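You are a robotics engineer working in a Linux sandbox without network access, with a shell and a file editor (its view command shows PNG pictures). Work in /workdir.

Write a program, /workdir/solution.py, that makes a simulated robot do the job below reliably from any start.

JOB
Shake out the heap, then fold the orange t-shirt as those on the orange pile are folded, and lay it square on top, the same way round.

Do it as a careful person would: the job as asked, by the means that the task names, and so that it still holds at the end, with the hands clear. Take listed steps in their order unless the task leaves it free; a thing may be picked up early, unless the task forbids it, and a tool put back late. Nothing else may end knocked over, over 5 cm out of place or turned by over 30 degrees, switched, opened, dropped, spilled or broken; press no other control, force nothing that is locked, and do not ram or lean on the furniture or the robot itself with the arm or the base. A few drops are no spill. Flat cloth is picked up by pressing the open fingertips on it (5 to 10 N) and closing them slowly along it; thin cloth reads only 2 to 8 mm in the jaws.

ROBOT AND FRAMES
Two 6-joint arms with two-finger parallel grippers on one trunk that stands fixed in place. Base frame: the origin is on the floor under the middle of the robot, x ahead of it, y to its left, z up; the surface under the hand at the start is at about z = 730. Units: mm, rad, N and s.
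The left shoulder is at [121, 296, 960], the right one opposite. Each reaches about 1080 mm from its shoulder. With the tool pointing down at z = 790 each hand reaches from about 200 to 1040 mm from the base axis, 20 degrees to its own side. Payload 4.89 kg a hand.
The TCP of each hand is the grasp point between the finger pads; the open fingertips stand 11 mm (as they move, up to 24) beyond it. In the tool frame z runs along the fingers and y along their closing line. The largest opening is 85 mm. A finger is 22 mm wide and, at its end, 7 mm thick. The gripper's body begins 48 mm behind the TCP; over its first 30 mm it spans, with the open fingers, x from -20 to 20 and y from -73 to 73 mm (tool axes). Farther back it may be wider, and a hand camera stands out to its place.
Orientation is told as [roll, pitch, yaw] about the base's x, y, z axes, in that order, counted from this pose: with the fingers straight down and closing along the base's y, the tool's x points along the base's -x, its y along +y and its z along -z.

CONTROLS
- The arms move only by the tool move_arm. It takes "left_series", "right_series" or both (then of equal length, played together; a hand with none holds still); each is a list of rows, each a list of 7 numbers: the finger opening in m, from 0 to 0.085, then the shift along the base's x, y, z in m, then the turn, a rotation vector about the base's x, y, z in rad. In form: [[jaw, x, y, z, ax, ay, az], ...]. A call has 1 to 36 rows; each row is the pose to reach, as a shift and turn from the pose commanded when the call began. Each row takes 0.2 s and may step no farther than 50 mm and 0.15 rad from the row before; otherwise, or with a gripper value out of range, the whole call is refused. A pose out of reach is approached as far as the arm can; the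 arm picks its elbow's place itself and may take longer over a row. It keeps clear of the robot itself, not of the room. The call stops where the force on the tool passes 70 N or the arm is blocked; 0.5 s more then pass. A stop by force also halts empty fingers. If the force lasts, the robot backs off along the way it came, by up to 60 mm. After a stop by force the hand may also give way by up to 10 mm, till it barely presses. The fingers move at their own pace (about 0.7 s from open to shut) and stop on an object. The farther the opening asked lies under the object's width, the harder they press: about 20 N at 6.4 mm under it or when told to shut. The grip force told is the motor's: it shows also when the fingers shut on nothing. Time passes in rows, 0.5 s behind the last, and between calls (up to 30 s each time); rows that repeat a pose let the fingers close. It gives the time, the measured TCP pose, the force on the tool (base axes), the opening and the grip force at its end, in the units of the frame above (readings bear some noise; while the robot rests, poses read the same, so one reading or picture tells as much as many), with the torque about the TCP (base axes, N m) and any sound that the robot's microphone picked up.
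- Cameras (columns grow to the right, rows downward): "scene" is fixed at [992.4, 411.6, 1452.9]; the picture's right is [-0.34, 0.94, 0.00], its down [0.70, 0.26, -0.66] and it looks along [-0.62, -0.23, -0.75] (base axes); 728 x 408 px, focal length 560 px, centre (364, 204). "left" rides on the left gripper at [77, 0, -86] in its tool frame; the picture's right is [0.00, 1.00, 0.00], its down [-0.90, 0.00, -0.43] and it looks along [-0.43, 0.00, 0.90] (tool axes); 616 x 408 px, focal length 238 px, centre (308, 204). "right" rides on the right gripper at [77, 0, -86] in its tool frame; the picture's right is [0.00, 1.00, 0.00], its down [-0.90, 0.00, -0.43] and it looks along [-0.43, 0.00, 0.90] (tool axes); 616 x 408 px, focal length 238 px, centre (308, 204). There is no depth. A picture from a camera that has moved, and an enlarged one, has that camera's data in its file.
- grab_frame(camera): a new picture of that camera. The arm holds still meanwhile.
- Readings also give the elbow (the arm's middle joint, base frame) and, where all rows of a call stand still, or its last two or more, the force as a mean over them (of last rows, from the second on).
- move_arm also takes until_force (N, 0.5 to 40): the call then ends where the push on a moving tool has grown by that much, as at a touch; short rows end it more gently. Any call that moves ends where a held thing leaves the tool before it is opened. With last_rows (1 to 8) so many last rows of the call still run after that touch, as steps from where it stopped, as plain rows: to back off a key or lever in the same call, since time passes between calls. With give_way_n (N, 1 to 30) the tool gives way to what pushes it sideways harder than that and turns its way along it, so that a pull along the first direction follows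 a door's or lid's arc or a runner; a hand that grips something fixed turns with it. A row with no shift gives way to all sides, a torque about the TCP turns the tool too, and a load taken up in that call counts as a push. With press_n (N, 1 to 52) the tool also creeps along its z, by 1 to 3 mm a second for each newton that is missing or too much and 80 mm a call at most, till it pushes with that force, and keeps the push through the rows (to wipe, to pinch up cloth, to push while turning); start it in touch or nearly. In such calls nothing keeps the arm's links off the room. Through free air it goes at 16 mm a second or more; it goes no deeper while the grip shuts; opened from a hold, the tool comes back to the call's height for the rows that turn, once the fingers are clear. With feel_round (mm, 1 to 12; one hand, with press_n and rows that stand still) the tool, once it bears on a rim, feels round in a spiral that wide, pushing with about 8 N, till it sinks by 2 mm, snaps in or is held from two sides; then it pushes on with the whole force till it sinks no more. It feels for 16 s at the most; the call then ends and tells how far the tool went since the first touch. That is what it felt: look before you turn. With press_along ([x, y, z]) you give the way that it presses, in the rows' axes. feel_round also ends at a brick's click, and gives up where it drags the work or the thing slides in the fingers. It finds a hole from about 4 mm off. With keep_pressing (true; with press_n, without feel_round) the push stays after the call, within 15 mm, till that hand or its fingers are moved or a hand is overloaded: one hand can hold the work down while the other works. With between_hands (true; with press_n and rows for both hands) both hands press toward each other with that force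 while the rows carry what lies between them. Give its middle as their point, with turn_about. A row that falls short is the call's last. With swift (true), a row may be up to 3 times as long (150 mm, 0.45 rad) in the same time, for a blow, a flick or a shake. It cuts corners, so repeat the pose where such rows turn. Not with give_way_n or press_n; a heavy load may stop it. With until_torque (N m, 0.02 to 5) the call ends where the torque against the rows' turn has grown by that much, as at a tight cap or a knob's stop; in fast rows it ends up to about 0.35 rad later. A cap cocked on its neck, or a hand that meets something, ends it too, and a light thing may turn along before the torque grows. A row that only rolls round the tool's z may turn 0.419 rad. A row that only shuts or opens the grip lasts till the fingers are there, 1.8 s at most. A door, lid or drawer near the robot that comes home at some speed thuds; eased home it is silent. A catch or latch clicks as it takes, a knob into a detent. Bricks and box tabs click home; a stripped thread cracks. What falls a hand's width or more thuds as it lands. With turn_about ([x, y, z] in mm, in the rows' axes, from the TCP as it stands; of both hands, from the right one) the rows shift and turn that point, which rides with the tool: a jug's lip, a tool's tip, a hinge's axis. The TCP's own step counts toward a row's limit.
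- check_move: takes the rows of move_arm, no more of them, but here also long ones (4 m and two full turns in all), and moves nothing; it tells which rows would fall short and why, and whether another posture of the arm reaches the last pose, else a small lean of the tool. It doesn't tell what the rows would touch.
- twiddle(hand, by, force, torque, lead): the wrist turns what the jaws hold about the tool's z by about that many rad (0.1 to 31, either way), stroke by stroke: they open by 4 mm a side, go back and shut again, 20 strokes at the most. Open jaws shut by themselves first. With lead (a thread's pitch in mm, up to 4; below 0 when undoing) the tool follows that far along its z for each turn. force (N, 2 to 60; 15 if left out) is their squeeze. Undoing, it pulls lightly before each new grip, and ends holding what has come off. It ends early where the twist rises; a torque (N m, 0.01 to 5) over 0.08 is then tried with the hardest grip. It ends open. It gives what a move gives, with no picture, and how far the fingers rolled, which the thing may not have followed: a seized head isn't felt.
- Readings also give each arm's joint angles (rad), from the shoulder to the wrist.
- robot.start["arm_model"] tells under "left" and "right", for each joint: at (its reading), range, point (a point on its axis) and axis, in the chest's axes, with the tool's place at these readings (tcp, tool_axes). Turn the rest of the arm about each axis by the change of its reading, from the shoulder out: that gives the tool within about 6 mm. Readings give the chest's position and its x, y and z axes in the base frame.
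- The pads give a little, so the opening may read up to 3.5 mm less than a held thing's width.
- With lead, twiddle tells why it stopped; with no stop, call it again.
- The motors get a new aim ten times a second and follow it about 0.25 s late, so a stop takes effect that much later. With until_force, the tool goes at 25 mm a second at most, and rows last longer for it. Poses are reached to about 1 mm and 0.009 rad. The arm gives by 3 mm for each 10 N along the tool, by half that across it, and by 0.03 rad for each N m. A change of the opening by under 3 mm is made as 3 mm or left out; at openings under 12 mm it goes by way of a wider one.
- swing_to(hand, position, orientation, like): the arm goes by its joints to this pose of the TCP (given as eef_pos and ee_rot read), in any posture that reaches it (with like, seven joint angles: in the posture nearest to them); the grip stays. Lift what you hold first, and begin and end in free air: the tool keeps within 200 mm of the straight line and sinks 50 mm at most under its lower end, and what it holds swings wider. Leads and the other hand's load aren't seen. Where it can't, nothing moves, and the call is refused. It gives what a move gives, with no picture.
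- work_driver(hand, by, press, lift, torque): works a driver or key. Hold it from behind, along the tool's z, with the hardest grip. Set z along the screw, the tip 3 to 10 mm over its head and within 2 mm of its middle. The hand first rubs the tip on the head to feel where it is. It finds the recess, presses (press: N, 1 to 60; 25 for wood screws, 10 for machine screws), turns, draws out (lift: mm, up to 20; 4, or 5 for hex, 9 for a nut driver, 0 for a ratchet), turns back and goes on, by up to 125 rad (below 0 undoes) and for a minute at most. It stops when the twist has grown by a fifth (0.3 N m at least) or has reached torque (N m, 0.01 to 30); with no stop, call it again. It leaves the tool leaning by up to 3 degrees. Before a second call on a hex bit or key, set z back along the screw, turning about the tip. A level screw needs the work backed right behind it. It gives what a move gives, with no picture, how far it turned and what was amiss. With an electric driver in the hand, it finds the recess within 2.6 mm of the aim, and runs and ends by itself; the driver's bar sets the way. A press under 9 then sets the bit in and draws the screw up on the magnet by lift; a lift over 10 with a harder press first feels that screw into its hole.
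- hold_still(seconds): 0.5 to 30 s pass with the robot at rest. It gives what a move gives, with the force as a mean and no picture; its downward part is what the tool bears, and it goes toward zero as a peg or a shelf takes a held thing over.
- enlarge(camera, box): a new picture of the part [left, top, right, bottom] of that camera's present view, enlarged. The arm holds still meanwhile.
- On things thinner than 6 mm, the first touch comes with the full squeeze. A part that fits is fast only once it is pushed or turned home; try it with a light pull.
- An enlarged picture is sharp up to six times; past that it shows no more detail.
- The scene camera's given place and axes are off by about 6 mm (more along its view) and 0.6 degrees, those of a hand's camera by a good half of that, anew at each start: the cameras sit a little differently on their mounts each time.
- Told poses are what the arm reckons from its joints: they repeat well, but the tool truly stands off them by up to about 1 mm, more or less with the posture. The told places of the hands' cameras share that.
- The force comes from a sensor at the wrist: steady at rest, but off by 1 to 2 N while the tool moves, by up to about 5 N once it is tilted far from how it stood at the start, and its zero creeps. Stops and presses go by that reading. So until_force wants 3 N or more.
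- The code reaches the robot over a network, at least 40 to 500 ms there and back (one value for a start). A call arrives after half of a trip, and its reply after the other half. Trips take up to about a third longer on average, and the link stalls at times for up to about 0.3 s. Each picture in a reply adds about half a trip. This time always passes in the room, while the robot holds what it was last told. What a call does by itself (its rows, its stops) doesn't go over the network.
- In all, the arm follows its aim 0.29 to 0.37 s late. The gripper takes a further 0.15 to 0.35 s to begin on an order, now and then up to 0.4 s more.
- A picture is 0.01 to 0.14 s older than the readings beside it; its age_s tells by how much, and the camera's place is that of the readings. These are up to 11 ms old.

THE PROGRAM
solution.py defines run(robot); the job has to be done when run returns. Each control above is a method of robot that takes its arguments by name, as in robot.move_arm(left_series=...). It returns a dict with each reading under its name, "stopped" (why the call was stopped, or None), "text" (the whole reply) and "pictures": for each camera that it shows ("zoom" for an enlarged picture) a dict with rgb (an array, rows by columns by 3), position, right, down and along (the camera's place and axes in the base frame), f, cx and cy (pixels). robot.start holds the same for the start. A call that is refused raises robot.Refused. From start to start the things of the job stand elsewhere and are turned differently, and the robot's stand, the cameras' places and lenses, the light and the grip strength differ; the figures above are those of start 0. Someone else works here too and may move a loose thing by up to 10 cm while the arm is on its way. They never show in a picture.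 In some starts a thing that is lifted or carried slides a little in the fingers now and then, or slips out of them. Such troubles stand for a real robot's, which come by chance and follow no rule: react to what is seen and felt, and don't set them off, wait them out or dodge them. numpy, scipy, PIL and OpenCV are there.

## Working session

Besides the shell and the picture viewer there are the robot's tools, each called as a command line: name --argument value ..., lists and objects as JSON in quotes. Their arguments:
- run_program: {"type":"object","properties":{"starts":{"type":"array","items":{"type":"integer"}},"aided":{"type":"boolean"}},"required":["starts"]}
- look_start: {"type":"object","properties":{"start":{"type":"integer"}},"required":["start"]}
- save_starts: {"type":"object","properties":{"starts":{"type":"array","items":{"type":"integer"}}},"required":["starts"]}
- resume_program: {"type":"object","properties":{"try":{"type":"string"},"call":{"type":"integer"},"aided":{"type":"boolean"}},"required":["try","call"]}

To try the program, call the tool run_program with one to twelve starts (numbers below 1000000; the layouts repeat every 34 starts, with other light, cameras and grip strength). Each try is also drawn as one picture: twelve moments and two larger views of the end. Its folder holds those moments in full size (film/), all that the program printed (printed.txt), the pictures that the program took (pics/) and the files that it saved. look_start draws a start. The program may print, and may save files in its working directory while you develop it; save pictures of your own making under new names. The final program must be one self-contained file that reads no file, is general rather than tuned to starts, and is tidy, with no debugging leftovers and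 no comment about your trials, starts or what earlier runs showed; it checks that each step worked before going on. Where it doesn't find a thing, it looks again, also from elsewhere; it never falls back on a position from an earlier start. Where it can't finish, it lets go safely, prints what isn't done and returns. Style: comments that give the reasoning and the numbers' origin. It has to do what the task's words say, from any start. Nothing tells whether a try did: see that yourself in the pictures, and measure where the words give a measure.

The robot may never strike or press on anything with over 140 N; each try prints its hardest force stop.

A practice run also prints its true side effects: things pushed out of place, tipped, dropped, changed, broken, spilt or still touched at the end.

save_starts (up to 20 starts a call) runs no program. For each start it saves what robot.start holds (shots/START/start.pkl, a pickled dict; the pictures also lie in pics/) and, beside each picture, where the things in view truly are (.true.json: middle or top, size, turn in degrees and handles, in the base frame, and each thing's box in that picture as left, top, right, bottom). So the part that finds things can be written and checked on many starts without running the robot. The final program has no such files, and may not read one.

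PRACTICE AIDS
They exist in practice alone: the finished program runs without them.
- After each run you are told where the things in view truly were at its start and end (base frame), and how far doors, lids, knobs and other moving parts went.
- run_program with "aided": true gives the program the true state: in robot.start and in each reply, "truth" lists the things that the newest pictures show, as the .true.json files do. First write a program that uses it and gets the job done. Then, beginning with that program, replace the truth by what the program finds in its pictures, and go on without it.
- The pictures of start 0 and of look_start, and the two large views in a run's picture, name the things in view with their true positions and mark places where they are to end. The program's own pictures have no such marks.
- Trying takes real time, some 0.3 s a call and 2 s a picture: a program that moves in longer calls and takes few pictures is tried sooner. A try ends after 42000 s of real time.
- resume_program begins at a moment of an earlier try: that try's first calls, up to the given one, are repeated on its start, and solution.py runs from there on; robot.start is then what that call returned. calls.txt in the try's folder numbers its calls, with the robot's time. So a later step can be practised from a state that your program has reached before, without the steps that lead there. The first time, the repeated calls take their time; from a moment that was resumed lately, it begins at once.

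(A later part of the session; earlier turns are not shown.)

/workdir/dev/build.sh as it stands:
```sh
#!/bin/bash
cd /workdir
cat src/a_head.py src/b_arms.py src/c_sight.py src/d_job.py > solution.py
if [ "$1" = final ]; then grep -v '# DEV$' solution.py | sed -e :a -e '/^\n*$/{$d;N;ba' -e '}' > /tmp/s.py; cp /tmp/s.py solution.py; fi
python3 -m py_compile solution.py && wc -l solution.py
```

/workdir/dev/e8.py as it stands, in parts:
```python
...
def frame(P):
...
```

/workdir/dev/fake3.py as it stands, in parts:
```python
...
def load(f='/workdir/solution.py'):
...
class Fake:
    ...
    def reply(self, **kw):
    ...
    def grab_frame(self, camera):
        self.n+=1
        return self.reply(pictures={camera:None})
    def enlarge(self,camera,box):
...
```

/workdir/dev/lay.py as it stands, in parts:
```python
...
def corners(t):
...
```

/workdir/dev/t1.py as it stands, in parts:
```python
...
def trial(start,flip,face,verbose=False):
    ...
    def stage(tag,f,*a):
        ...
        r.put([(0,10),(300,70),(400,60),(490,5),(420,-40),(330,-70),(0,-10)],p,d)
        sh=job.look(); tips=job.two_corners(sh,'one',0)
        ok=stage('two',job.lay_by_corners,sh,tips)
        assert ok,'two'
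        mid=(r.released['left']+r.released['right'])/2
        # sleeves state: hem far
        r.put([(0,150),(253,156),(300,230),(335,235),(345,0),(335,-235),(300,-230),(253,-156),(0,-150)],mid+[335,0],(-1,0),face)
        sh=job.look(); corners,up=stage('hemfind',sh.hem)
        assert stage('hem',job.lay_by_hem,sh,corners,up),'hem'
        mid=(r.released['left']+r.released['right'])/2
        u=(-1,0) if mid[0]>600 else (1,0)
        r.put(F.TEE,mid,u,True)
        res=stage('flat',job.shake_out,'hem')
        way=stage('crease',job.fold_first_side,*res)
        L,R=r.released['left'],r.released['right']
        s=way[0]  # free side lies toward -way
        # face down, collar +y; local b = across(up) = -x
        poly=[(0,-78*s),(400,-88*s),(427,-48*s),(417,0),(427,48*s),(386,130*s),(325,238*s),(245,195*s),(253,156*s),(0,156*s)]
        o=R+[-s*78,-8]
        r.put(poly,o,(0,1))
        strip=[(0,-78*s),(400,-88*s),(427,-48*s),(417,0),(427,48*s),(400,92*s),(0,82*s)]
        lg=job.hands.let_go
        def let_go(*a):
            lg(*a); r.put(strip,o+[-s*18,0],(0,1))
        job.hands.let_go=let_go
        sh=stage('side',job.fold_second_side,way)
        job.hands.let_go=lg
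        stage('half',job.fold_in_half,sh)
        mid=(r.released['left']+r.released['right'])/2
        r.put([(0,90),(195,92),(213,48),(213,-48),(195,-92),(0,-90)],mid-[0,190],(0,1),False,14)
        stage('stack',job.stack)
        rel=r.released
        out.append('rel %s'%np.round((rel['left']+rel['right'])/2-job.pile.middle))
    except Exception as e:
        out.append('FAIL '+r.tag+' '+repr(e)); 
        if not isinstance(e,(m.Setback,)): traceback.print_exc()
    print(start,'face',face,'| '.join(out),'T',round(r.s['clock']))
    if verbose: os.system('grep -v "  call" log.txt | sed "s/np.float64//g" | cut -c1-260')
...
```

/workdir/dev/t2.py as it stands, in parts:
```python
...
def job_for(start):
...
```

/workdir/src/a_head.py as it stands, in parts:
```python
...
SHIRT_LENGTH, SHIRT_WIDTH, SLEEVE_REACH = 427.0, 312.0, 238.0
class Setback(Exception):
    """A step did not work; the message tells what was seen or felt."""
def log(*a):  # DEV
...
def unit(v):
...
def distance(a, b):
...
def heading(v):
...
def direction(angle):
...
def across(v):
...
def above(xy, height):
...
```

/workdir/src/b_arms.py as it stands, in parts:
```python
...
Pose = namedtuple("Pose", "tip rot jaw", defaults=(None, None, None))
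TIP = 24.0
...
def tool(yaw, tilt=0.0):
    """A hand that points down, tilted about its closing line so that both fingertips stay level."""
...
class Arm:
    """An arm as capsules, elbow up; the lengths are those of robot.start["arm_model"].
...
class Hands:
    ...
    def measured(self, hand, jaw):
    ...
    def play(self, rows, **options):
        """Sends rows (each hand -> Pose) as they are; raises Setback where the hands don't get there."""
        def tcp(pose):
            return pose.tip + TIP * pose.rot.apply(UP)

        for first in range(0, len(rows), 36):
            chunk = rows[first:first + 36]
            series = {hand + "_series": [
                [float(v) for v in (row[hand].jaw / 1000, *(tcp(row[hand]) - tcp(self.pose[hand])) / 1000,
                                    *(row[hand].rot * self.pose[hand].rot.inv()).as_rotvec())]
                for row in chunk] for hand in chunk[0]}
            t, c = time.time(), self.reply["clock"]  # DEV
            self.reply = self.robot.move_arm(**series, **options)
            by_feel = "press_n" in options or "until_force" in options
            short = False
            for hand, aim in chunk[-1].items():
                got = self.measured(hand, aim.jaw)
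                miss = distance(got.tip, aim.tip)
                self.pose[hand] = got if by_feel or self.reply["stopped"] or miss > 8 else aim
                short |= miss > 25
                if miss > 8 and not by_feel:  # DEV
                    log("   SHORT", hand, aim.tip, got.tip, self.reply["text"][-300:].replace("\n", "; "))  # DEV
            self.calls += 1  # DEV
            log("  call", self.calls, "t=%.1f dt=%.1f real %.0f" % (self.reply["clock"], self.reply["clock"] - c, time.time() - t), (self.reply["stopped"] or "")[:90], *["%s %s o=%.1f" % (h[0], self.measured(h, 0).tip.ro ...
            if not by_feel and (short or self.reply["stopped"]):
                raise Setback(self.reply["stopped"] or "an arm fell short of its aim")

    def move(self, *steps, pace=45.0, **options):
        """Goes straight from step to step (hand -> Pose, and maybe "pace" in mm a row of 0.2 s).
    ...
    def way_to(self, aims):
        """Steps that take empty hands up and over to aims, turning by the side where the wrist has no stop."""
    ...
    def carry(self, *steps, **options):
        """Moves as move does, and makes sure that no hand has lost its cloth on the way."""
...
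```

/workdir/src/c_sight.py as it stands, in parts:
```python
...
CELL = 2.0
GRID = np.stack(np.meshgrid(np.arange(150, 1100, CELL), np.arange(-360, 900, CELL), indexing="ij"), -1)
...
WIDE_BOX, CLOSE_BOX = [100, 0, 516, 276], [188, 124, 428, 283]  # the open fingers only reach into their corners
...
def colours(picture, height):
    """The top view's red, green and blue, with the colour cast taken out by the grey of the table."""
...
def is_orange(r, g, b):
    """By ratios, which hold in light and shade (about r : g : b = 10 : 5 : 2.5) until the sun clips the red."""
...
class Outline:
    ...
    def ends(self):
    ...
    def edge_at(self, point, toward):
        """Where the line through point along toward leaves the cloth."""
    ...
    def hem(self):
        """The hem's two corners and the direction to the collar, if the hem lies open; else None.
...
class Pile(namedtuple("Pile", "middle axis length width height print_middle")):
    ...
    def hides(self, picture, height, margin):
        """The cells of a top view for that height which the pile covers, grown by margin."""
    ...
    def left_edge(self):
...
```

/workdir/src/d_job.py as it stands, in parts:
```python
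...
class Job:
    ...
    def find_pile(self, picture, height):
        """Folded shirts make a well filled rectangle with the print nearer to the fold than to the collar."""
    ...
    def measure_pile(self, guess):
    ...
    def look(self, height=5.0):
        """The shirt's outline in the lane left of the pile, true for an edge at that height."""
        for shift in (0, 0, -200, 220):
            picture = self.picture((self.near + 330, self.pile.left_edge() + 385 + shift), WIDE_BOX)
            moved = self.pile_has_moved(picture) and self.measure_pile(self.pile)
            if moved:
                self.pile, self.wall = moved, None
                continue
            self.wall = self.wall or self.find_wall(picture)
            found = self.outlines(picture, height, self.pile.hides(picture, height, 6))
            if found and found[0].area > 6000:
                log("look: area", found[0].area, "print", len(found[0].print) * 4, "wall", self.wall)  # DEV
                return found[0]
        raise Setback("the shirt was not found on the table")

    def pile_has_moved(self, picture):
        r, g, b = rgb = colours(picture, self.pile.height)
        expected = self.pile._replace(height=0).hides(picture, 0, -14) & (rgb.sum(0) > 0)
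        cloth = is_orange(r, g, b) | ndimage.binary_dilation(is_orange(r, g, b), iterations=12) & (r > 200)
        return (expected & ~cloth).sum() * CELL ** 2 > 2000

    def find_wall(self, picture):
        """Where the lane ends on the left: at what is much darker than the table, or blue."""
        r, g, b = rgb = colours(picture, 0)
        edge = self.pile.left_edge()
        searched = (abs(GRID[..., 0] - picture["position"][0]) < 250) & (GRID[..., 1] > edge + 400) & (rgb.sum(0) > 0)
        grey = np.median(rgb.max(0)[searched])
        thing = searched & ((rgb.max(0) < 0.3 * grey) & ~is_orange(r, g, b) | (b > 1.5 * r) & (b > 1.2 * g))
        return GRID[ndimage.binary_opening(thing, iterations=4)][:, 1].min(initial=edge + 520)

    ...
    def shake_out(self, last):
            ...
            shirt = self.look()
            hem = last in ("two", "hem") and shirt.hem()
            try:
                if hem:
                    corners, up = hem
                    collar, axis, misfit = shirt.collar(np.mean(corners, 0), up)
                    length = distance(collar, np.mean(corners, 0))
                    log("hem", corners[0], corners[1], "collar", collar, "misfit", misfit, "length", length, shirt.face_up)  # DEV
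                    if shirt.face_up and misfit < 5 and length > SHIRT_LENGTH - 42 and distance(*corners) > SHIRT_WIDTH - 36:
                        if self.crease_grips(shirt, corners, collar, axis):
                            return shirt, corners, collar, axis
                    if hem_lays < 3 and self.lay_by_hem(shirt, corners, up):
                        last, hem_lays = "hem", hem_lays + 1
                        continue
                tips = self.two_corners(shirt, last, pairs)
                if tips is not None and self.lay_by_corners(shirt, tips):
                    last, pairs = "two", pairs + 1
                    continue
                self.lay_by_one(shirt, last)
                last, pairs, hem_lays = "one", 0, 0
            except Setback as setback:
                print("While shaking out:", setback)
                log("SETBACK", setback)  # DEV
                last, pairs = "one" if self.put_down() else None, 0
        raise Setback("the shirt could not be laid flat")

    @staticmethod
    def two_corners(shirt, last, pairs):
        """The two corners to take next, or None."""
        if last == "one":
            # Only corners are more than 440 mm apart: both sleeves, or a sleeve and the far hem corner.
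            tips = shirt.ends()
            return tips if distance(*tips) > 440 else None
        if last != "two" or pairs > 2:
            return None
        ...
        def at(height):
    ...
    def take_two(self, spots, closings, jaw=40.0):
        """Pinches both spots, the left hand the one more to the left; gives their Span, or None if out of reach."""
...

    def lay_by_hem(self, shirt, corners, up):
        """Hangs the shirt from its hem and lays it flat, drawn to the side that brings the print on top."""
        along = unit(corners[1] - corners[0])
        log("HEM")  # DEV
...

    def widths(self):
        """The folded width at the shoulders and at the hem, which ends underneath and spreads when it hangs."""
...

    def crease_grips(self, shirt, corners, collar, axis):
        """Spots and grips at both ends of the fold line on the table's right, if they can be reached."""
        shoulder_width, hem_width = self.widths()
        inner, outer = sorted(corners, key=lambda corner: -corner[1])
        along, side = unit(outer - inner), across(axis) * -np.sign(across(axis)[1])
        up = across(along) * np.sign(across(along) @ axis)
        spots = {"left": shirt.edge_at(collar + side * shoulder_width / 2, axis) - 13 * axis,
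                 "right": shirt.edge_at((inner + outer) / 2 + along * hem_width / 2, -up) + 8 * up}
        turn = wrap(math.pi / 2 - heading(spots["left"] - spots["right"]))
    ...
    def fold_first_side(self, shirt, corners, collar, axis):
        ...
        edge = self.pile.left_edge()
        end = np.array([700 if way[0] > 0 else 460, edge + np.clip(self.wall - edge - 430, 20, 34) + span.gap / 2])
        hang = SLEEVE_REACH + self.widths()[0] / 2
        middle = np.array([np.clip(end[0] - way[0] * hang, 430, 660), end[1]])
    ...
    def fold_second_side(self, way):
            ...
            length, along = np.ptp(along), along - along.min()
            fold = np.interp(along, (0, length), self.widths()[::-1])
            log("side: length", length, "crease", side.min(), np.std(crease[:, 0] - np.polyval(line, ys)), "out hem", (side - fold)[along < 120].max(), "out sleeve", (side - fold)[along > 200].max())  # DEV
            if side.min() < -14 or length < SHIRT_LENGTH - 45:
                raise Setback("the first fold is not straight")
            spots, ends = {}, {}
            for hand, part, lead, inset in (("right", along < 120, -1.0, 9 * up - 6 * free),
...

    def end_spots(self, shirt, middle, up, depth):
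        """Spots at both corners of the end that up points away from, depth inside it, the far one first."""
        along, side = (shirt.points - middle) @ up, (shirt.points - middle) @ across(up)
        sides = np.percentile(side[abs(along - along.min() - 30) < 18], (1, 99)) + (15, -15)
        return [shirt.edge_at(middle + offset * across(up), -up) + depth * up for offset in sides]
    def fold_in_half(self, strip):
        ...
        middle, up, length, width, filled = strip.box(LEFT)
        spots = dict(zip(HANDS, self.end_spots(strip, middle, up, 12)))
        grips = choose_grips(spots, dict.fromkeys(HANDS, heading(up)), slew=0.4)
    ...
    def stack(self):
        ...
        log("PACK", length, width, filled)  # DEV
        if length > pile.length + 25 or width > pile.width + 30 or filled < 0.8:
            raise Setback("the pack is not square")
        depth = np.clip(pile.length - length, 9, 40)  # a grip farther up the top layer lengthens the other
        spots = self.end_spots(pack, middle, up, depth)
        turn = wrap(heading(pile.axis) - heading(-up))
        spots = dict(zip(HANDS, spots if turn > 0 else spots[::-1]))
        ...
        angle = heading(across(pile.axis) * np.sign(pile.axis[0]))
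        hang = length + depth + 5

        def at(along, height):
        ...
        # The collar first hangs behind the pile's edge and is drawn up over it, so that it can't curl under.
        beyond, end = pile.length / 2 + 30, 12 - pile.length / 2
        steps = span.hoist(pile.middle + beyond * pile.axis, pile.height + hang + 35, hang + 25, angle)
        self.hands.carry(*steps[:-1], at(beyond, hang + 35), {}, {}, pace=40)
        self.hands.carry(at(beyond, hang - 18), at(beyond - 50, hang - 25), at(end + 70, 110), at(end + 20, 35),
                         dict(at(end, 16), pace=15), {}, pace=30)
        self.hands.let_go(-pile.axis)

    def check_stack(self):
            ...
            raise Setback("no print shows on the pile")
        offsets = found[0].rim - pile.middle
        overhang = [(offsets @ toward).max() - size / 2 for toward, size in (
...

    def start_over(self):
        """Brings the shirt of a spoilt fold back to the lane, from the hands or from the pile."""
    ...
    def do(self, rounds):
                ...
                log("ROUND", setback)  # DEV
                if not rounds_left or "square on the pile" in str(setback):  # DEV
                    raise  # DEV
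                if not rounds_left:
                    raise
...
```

View /workdir/runs/016_start53/film.png

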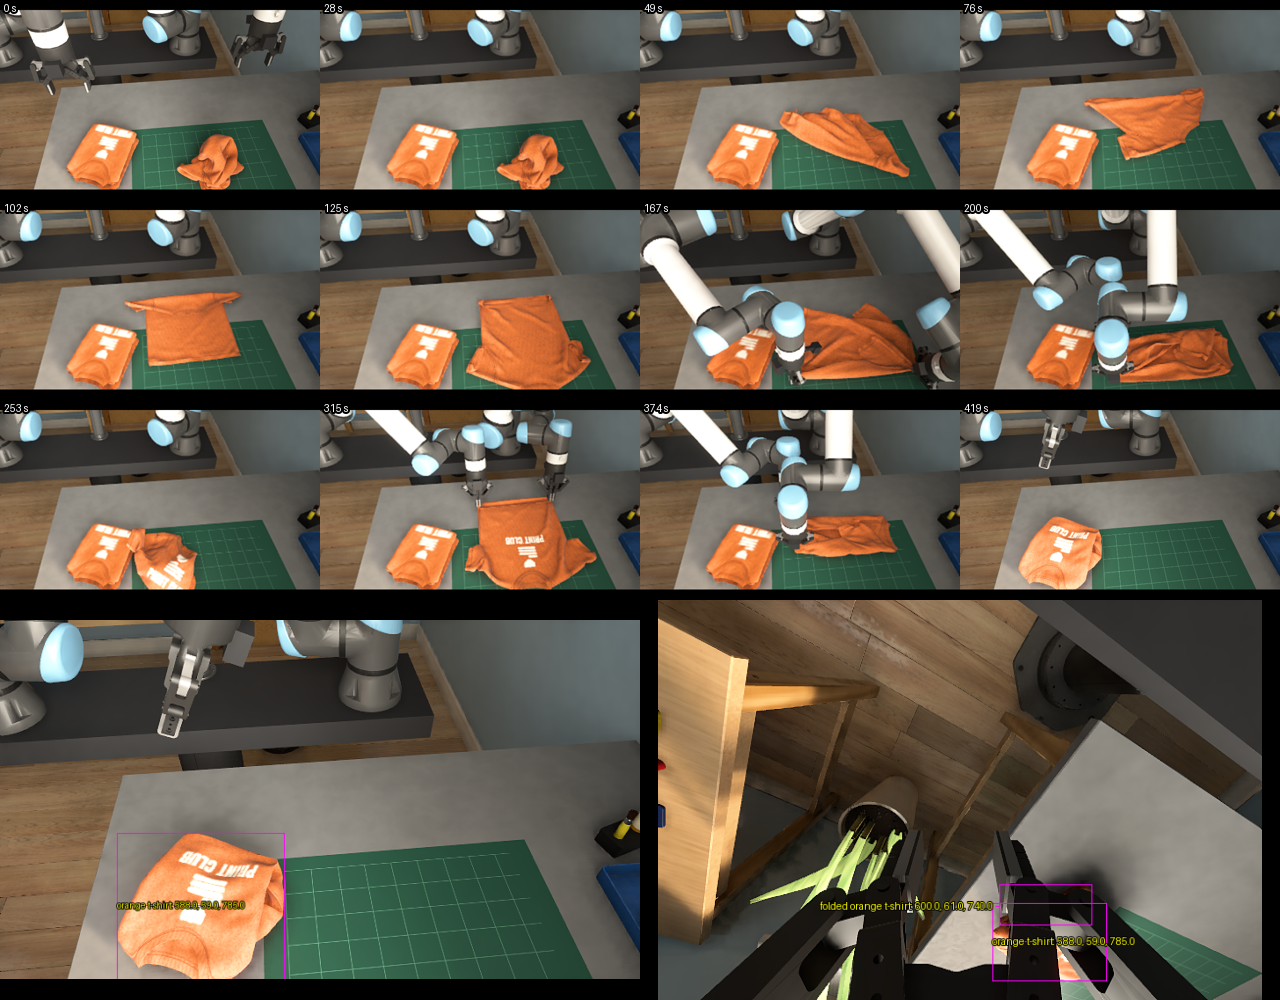

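```bash
cd /workdir; cat > dev/t5.py <<'E'
import sys; sys.path.insert(0,'/workdir/dev')
import t2,glob,pickle,numpy as np,cv2,re
from scipy import ndimage
m=t2.m
def job_of(d):
    job=t2.job_for(int(d.split('start')[1])%34)
    l=[l for l in open(d+'/log.txt') if l.startswith('pile?')][1]
    v=[float(x) for x in re.findall(r'-?\d+\.?\d*',l)]
    p=pickle.load(open(d+'/p04.pkl','rb')); job.pile=job.find_pile(p,40)._replace(height=41)
    return job
if __name__=='__main__':
  import os; os.chdir('/workdir')
  m.log=lambda *a:None
  ims=[]
  for d in sys.argv[1:]:
    job=job_of(d); out=[]
    for f in sorted(glob.glob(d+'/p[0-9][0-9].pkl'))[4:]:
        p=pickle.load(open(f,'rb'))
        if p['position'][2]<1340: continue
        mv=job.pile_has_moved(p); out.append('%s%s'%(f[-6:-4],'!' if mv else ''))
        if mv and len(ims)<4:
            r,g,b=rgb=m.colours(p,41); ex=job.pile._replace(height=0).hides(p,0,-14)&(rgb.sum(0)>0)
            im=np.moveaxis(rgb,0,-1).clip(0,255).astype(np.uint8); im2=im.copy(); im2[ex&~m.is_orange(r,g,b)]=(0,0,255)
            ims.append(np.hstack([im[150:380,80:330][::-1,::-1],im2[150:380,80:330][::-1,::-1]]))
    print(d,' '.join(out))
  if ims: cv2.imwrite('view/a.png',cv2.resize(np.vstack(ims),None,fx=1.5,fy=1.5)[...,::-1])
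E
python3 dev/t5.py runs/016_start*; grep -h "^look" runs/016_start{38,45,53,59}/log.txt | cut -c1-60 | head -60
```

```text
runs/016_start37 05 06 07 08 09 10 12
runs/016_start38 05 06 07 08 09 10 11 12 14
runs/016_start45 05 06 08 09 10 11! 13! 15! 17 18 19 20! 22! 24! 26 27 28 29 30 31 32 33 35! 37! 39
runs/016_start53 05 06 07 08 09 10 11 12 14 15 16 17 18 19 20 22
runs/016_start59 05 06 07 08 09 10 11 12 13 15
runs/016_start66 05 06 07 08 09 10 11 13
look: area 25968.0 print 0 wall 646.0
look: area 42352.0 print 3100 wall 646.0
look: area 77760.0 print 12 wall 646.0
look: area 97688.0 print 292 wall 646.0
look: area 124408.0 print 0 wall 646.0
look: area 137108.0 print 6488 wall 646.0
look: area 109168.0 print 0 wall 646.0
look: area 73796.0 print 0 wall 646.0
look: area 39408.0 print 0 wall 646.0
look: area 24768.0 print 0 wall 648.0
look: area 61076.0 print 2632 wall 646.0
look: area 74344.0 print 0 wall 646.0
look: area 95600.0 print 108 wall 646.0
look: area 116140.0 print 0 wall 656.6
look: area 106452.0 print 6160 wall 656.6
look: area 120980.0 print 6188 wall 656.6
look: area 89480.0 print 0 wall 656.2
look: area 109084.0 print 0 wall 656.2
look: area 59072.0 print 1760 wall 656.2
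look: area 96876.0 print 2776 wall 656.2
look: area 108216.0 print 0 wall 656.2
look: area 137924.0 print 6408 wall 656.2
look: area 99564.0 print 0 wall 656.2
look: area 70276.0 print 0 wall 656.2
look: area 32460.0 print 0 wall 647.2
look: area 26280.0 print 0 wall 704.0
look: area 70052.0 print 0 wall 704.0
look: area 97908.0 print 0 wall 704.0
look: area 108860.0 print 0 wall 704.0
look: area 130916.0 print 0 wall 704.0
look: area 138172.0 print 6240 wall 704.0
look: area 113900.0 print 0 wall 704.0
look: area 76024.0 print 0 wall 704.0
look: area 39028.0 print 0 wall 704.0
look: area 37320.0 print 1120 wall 704.0
look: area 57220.0 print 0 wall 704.0
look: area 115472.0 print 0 wall 704.0
look: area 133192.0 print 6248 wall 704.0
look: area 98124.0 print 0 wall 704.0
look: area 62316.0 print 0 wall 704.0
look: area 40124.0 print 0 wall 704.0
look: area 28272.0 print 84 wall 550.7
look: area 53008.0 print 0 wall 550.7
look: area 63732.0 print 1372 wall 550.7
look: area 89952.0 print 16 wall 550.7
look: area 107044.0 print 8 wall 550.7
look: area 134024.0 print 0 wall 550.7
look: area 138316.0 print 7408 wall 550.7
look: area 111784.0 print 0 wall 550.7
look: area 75492.0 print 0 wall 550.7
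look: area 37836.0 print 0 wall 550.7
```

View /workdir/view/a.png

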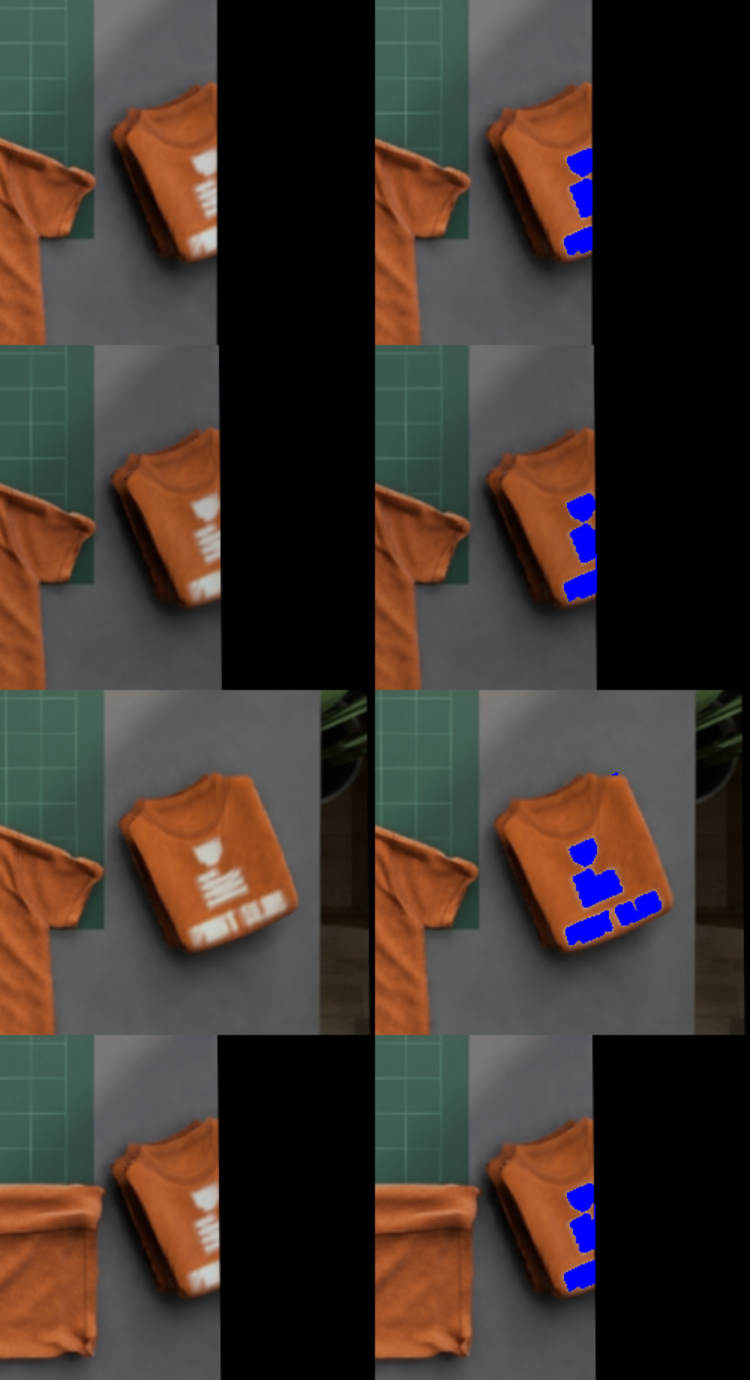

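```bash
cd /workdir; cp -r src /tmp/src_016; python3 - <<'E'
import re
p='src/d_job.py'; s=open(p).read()
def rep(a,b,n=1):
    global s
    assert s.count(a)==n,(a,s.count(a))
    s=s.replace(a,b)

# looking
rep('''        for shift in (0, 0, -200, 220):
            picture = self.picture((self.near + 330, self.pile.left_edge() + 385 + shift), WIDE_BOX)
            moved = self.pile_has_moved(picture) and self.measure_pile(self.pile)
            if moved:
                self.pile, self.wall = moved, None
                continue
            self.wall''','''        for shift in (0, -200, 220):
            picture = self.picture((self.near + 330, self.pile.left_edge() + 385 + shift), WIDE_BOX)
            if self.pile_has_moved(picture):
                self.pile = self.measure_pile(self.pile) or self.pile
                picture = self.picture((self.near + 330, self.pile.left_edge() + 385 + shift), WIDE_BOX)
            self.wall''')
rep('''        r, g, b = rgb = colours(picture, self.pile.height)
        expected = self.pile._replace(height=0).hides(picture, 0, -14) & (rgb.sum(0) > 0)
        cloth = is_orange(r, g, b) | ndimage.binary_dilation(is_orange(r, g, b), iterations=12) & (r > 200)
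        return (expected & ~cloth).sum() * CELL ** 2 > 2000
''','''        """Whether anything but plain cloth shows where the pile's top was, outside its print."""
        rgb = colours(picture, self.pile.height)
        plain = self.pile._replace(height=0).hides(picture, 0, -14) & (distance(GRID, self.pile.print_middle) > 75)
        return (plain & (rgb.sum(0) > 0) & ~is_orange(*rgb)).sum() * CELL ** 2 > 1200
''')

# shaking out
rep('''                    if shirt.face_up and misfit < 5 and length > SHIRT_LENGTH - 42 and distance(*corners) > SHIRT_WIDTH - 36:
                        if self.crease_grips(shirt, corners, collar, axis):
                            return shirt, corners, collar, axis
                    if hem_lays < 3 and self.lay_by_hem(shirt, corners, up):''','''                    flat = misfit < 5 and length > SHIRT_LENGTH - 16 and distance(*corners) > SHIRT_WIDTH - 30
                    if flat and shirt.face_up and self.crease_grips(shirt, corners, collar, axis):
                        return shirt, corners, collar, axis
                    # Laid by its sleeves, the shirt has its shoulders hanging over the print: no telling yet.
                    turn_over = last == "hem" and not shirt.face_up
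                    if hem_lays < 3 and self.lay_by_hem(corners, up, turn_over):''')
a=s.index('    def lay_by_hem'); b=s.index('        edge = self.pile.left_edge()\n        if facing < 0')
s=s[:a]+'''    def lay_by_hem(self, corners, up, turn_over):
        """Hangs the shirt from its hem and lays it flat.

        Pinched along the hem, the cloth leaves the fingers sideways and lies down as it was. To be turned
        over it must leave them straight down, so it is then pinched across the hem.
        """
        along = unit(corners[1] - corners[0])
        inset, closing = (15, up) if turn_over else (9, along)
        log("HEM", turn_over)  # DEV
        spots = [corners[0] + inset * along + 8 * up, corners[1] - inset * along + 8 * up]
        span = self.take_two(spots, [heading(closing)] * 2, 38)
        if span is None:
            return False
        # What was on top faces the way that up points, as turned with the span; drawn away from it, it stays on top.
        facing = direction(heading(up) + math.pi / 2 - span.angle)[0] * (-1 if turn_over else 1)
'''+s[b:]

# folding
a=s.index('    def widths(self)'); b=s.index('    def crease_grips')
s=s[:a]+'''    def fold_width(self):
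        """The folds open a little while the pack hangs, by 10 mm where it is held and 25 mm at its ends."""
        return self.pile.width - 16

'''+s[b:]
rep('''        shoulder_width, hem_width = self.widths()
''','''        half = self.fold_width() / 2
''')
rep('''        spots = {"left": shirt.edge_at(collar + side * shoulder_width / 2, axis) - 13 * axis,
                 "right": shirt.edge_at((inner + outer) / 2 + along * hem_width / 2, -up) + 8 * up}''',
'''        # At the hem, front and back are not sewn together and may end 10 mm apart: the pinch has to take both.
        spots = {"left": shirt.edge_at(collar + half * side, axis) - 13 * axis,
                 "right": shirt.edge_at((inner + outer) / 2 + half * along, -up) + 22 * up}''')
rep('''        end = np.array([700 if way[0] > 0 else 460, edge + np.clip(self.wall - edge - 430, 20, 34) + span.gap / 2])
        hang = SLEEVE_REACH + self.widths()[0] / 2''','''        end = np.array([700 if way[0] > 0 else 460, edge + np.clip(self.wall - edge - 416, 34, 48) + span.gap / 2])
        hang = SLEEVE_REACH + self.fold_width() / 2''')
rep('''            fold = np.interp(along, (0, length), self.widths()[::-1])
''','''            fold = self.fold_width()
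''')
rep('''            if side.min() < -14 or length < SHIRT_LENGTH - 45:
                raise Setback("the first fold is not straight")
''','''            if side.min() < -12 or length < SHIRT_LENGTH - 12:
                raise Setback("the first fold is not straight")
            if side[along < 120].max() > (SHIRT_WIDTH + fold) / 2 + 30:
                raise Setback("front and back have come apart at the hem")
''')
rep('fold[k]','fold')
rep('''    def end_spots(self, shirt, middle, up, depth):
        """Spots at both corners of the end that up points away from, depth inside it, the far one first."""''',
'''    @staticmethod
    def end_spots(shirt, middle, up, depth, inset):
        """Spots at both corners of the end that up points away from, the far one first."""''')
rep('(1, 99)) + (15, -15)','(1, 99)) + (inset, -inset)')
rep('self.end_spots(strip, middle, up, 12)','self.end_spots(strip, middle, up, 12, 15)')

# stacking
rep('''        if length > pile.length + 25 or width > pile.width + 30 or filled < 0.8:
            raise Setback("the pack is not square")
        depth = np.clip(pile.length - length, 9, 40)  # a grip farther up the top layer lengthens the other
        spots = self.end_spots(pack, middle, up, depth)
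''','''        if abs(length - pile.length) > 24 or width > pile.width + 14 or filled < 0.85:
            raise Setback("the pack is not square")
        # One finger stays outside the fold; the other must bear on all eight layers, to hold the flaps in.
        spots = self.end_spots(pack, middle, up, 9, 23)
''')
rep('hang = length + depth + 5','hang = length + 14')
rep('end = pile.length / 2 + 30, 12 - pile.length / 2','end = pile.length / 2 + 30, 17 - pile.length / 2')
rep('''        self.hands.carry(*steps[:-1], at(beyond, hang + 35), {}, {}, pace=40)
''','''        self.hands.carry(*steps[:-1], at(beyond, hang + 35), {}, {}, pace=40)
        pickle.dump(self.robot.grab_frame(camera="scene")["pictures"]["scene"], open("hang%02d.pkl" % self.shots, "wb"))  # DEV
        self.hands.calls += 1  # DEV
''')
a=s.index('        offsets = found[0].rim - pile.middle'); b=s.index('    def start_over')
s=s[:a]+'''        shirt, frame = found[0], np.array([pile.axis, across(pile.axis)])
        rim = (shirt.rim - pile.middle) @ frame.T
        overhang = np.array([rim.max(0), -rim.min(0)]) - np.array([pile.length, pile.width]) / 2
        shift = frame @ (shirt.print.mean(0) - pile.print_middle)
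        sides = rim[abs(rim[:, 0]) < pile.length / 2 - 30, 1]
        bulge = max(side.max() - np.median(side) for side in (sides[sides > 0], -sides[sides < 0]))
        log("FINAL overhang far, left, near, right", overhang.ravel(), "print shift", shift, "bulge", bulge, len(found[0].print) * 4)  # DEV
        self.views()  # DEV
        # The job allows 25 mm in size and edges and 15 mm for what sticks out; 3 mm are left for the camera.
        if overhang.sum(0).max() > 22 or overhang.max() > 22 or abs(shift).max() > 20 or bulge > 14:
            raise Setback("the shirt does not lie square on the pile")

    def views(self):  # DEV
        views = [self.robot.grab_frame(camera="scene")["pictures"]["scene"]["rgb"]]  # DEV
        self.hands.calls += 1  # DEV
        for yaw, xy in ((-math.pi / 2 + 0.1, (30, 270)), (math.pi, (290, 0))):  # DEV
            try:  # DEV
                rot = tool(yaw + math.pi, 0.25) if False else tool(math.atan2(-xy[1], -xy[0]) + math.pi, 0.0)  # DEV
                rot = tool(math.atan2(-xy[1], -xy[0]), 0.2)  # DEV
                tip = above(self.pile.middle + xy, 330) - rot.apply([-77, 0, 86 + TIP])  # DEV
                if Arm("left", tip, rot).room > 0 and abs(Arm("left", tip, rot).roll) < 2.9:  # DEV
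                    self.hands.move(*self.hands.way_to({"left": Pose(tip, rot, 85)}))  # DEV
                    views.append(self.robot.enlarge(camera="left", box=[158, 60, 458, 259])["pictures"]["zoom"]["rgb"])  # DEV
                    self.hands.calls += 1  # DEV
            except Setback:  # DEV
                pass  # DEV
        pickle.dump(views, open("views%02d.pkl" % self.shots, "wb"))  # DEV
  # DEV
'''+s[b:]
rep('''                if not rounds_left or "square on the pile" in str(setback):  # DEV
                    raise  # DEV
''','')
open(p,'w').write(s)

p='src/b_arms.py'; s=open(p).read()
rep('''*["%s %s o=%.1f" % (h[0], self.measured(h, 0).tip.round().tolist(), self.reply[h + "_opening"]) for h in chunk[0]])''',
'''*["%s %s o=%.1f" % (h[0], self.measured(h, 0).tip.round().tolist(), self.reply[h + "_opening"]) for h in chunk[0]], *[np.array(self.reply[h + "_contact_force"]) for h in chunk[0] if by_feel])''')
open(p,'w').write(s)
E
python3 - <<'E'
p='/workdir/dev/t1.py'; s=open(p).read()
s=s.replace("stage('hem',job.lay_by_hem,sh,corners,up)","stage('hem',job.lay_by_hem,corners,up,not face)")
s=s.replace("(400,-88*s)","(400,-82*s)").replace("(0,-78*s)","(0,-82*s)").replace("(400,92*s),(0,82*s)","(400,83*s),(0,83*s)").replace("[(0,90),(195,92),(213,48),(213,-48),(195,-92),(0,-90)]","[(0,83),(195,84),(213,48),(213,-48),(195,-84),(0,-83)]")
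s=s.replace("o=R+[-s*78,-8]","o=R+[-s*82,-22]")
s=s.replace("        rel=r.released\n","        rel=r.released\n        stage('views',job.views)\n")
open(p,'w').write(s)
p='/workdir/dev/fake3.py'; s=open(p).read()
s=s.replace("return self.reply(pictures={camera:None})","return self.reply(pictures={camera:{'rgb':None}})")
open(p,'w').write(s)
E
bash dev/build.sh; python3 dev/t5.py runs/016_start*; python3 dev/t1.py q 0 4 11 12 25 28 32 | cut -c1-420
```

```text
1022 solution.py
runs/016_start37 05 06 07 08 09 10 12
runs/016_start38 05 06 07 08 09 10 11 12 14
runs/016_start45 05 06 08 09 10 11 13 15 17 18 19 20 22 24 26 27 28 29 30 31 32 33 35 37 39
runs/016_start53 05 06 07 08 09 10 11 12 14 15 16 17 18 19 20 22
runs/016_start59 05 06 07 08 09 10 11 12 13 15
runs/016_start66 05 06 07 08 09 10 11 13
0 face True survey 14s cpu0.7 l0.4| look 2s cpu0.3 l0.4| one 13s cpu0.1 l0.3| two 18s cpu0.1 l0.4| hemfind 0s cpu0.0 l0.0| hem 14s cpu0.1 l0.4| flat 2s cpu0.3 l0.4| crease 14s cpu0.1 l0.4| side 16s cpu0.5 l0.4| half 10s cpu0.1 l0.6| stack 21s cpu0.5 l0.6| views 3s cpu0.0 l0.2| rel [-94.  14.] T 132
0 face False survey 14s cpu0.7 l0.4| look 2s cpu0.3 l0.4| one 13s cpu0.1 l0.3| two 18s cpu0.1 l0.4| hemfind 0s cpu0.0 l0.0| hem 16s cpu0.2 l1.0| flat 3s cpu0.3 l0.4| crease 14s cpu0.1 l0.7| side 14s cpu0.5 l0.5| half 10s cpu0.1 l0.6| stack 21s cpu0.5 l0.7| views 3s cpu0.0 l0.2| rel [-94.  14.] T 132
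4 face True survey 14s cpu0.7 l0.4| look 2s cpu0.3 l0.4| one 13s cpu0.1 l0.3| two 18s cpu0.1 l0.5| hemfind 0s cpu0.0 l0.0| hem 14s cpu0.1 l0.5| flat 2s cpu0.3 l0.5| crease 14s cpu0.1 l0.4| side 15s cpu0.5 l0.5| half 10s cpu0.1 l0.6| stack 22s cpu0.5 l0.8| views 3s cpu0.0 l0.7| rel [-89. -33.] T 132
4 face False survey 14s cpu0.7 l0.4| look 2s cpu0.3 l0.4| one 13s cpu0.1 l0.3| two 18s cpu0.1 l0.5| hemfind 0s cpu0.0 l0.0| hem 16s cpu0.3 l1.2| flat 3s cpu0.3 l0.4| crease 14s cpu0.2 l0.9| side 14s cpu0.5 l0.5| half 11s cpu0.1 l0.6| stack 22s cpu0.6 l0.8| views 3s cpu0.0 l0.7| rel [-89. -33.] T 135
11 face True survey 14s cpu0.7 l0.4| look 2s cpu0.3 l0.4| one 13s cpu0.1 l0.3| two 19s cpu0.1 l0.5| hemfind 0s cpu0.0 l0.0| hem 14s cpu0.1 l0.5| flat 2s cpu0.3 l0.5| crease 14s cpu0.1 l0.5| side 16s cpu0.5 l0.5| half 10s cpu0.1 l0.7| stack 22s cpu0.6 l0.7| views 3s cpu0.0 l0.6| rel [-89. -36.] T 134
11 face False survey 14s cpu0.7 l0.4| look 2s cpu0.3 l0.4| one 13s cpu0.1 l0.3| two 19s cpu0.1 l0.5| hemfind 0s cpu0.0 l0.0| hem 16s cpu0.2 l1.1| flat 3s cpu0.3 l0.4| crease 14s cpu0.2 l0.9| side 16s cpu0.5 l0.5| half 10s cpu0.1 l0.6| stack 22s cpu0.6 l0.8| views 3s cpu0.0 l0.7| rel [-89. -36.] T 137
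12 face True survey 14s cpu0.8 l0.4| look 2s cpu0.4 l0.4| one 13s cpu0.1 l0.3| two 18s cpu0.1 l0.4| hemfind 0s cpu0.0 l0.0| hem 14s cpu0.1 l0.4| flat 2s cpu0.3 l0.4| crease 14s cpu0.1 l0.4| side 16s cpu0.5 l0.4| half 10s cpu0.1 l0.6| stack 22s cpu0.6 l0.7| views 3s cpu0.0 l0.5| rel [-91. -30.] T 133
12 face False survey 14s cpu0.7 l0.4| look 2s cpu0.4 l0.4| one 13s cpu0.1 l0.3| two 18s cpu0.1 l0.4| hemfind 0s cpu0.0 l0.0| hem 16s cpu0.2 l1.1| flat 3s cpu0.3 l0.4| crease 14s cpu0.1 l0.8| side 14s cpu0.5 l0.5| half 10s cpu0.1 l0.6| stack 22s cpu0.6 l0.8| views 3s cpu0.0 l0.7| rel [-91. -30.] T 133
25 face True survey 14s cpu0.7 l0.4| look 2s cpu0.3 l0.4| one 12s cpu0.1 l0.2| two 18s cpu0.1 l0.4| hemfind 0s cpu0.0 l0.0| hem 14s cpu0.1 l0.5| flat 2s cpu0.3 l0.4| crease 14s cpu0.1 l0.5| side 16s cpu0.6 l0.4| half 10s cpu0.1 l0.5| stack 22s cpu0.6 l0.5| views 3s cpu0.0 l0.2| rel [-91.  25.] T 131
25 face False survey 14s cpu0.7 l0.4| look 2s cpu0.3 l0.4| one 12s cpu0.1 l0.2| two 18s cpu0.1 l0.4| hemfind 0s cpu0.0 l0.0| hem 16s cpu0.2 l0.9| flat 3s cpu0.3 l0.5| crease 14s cpu0.1 l0.6| side 16s cpu0.6 l0.5| half 10s cpu0.1 l0.4| stack 21s cpu0.6 l0.5| views 3s cpu0.0 l0.2| rel [-91.  25.] T 133
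28 face True survey 14s cpu0.7 l0.4| look 2s cpu0.3 l0.4| one 13s cpu0.1 l0.3| two 19s cpu0.1 l0.5| hemfind 0s cpu0.0 l0.0| hem 14s cpu0.2 l0.5| flat 2s cpu0.3 l0.5| crease 14s cpu0.2 l0.5| side 16s cpu0.5 l0.4| half 11s cpu0.1 l0.6| stack 22s cpu0.6 l0.8| views 3s cpu0.0 l0.7| rel [-87. -37.] T 135
28 face False survey 14s cpu0.7 l0.4| look 2s cpu0.3 l0.4| one 13s cpu0.1 l0.3| two 19s cpu0.1 l0.5| hemfind 0s cpu0.0 l0.0| hem 16s cpu0.3 l1.2| flat 3s cpu0.3 l0.4| crease 14s cpu0.2 l0.9| side 14s cpu0.6 l0.5| half 10s cpu0.1 l0.6| stack 22s cpu0.7 l0.8| views 3s cpu0.0 l0.7| rel [-87. -37.] T 135
32 face True survey 14s cpu1.0 l0.4| look 2s cpu0.5 l0.4| one 13s cpu0.1 l0.3| two 18s cpu0.1 l0.4| hemfind 0s cpu0.0 l0.0| hem 14s cpu0.1 l0.5| flat 2s cpu0.3 l0.5| crease 14s cpu0.1 l0.4| side 16s cpu0.6 l0.4| half 10s cpu0.1 l0.5| stack 21s cpu0.6 l0.5| views 3s cpu0.0 l0.2| rel [-91.  26.] T 131
32 face False survey 14s cpu0.8 l0.4| look 2s cpu0.4 l0.4| one 13s cpu0.1 l0.3| two 18s cpu0.1 l0.4| hemfind 0s cpu0.0 l0.0| hem 16s cpu0.3 l0.8| flat 3s cpu0.4 l0.5| crease 14s cpu0.2 l0.5| side 15s cpu0.6 l0.5| half 10s cpu0.1 l0.4| stack 21s cpu0.6 l0.4| views 3s cpu0.0 l0.2| rel [-91.  26.] T 133
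```

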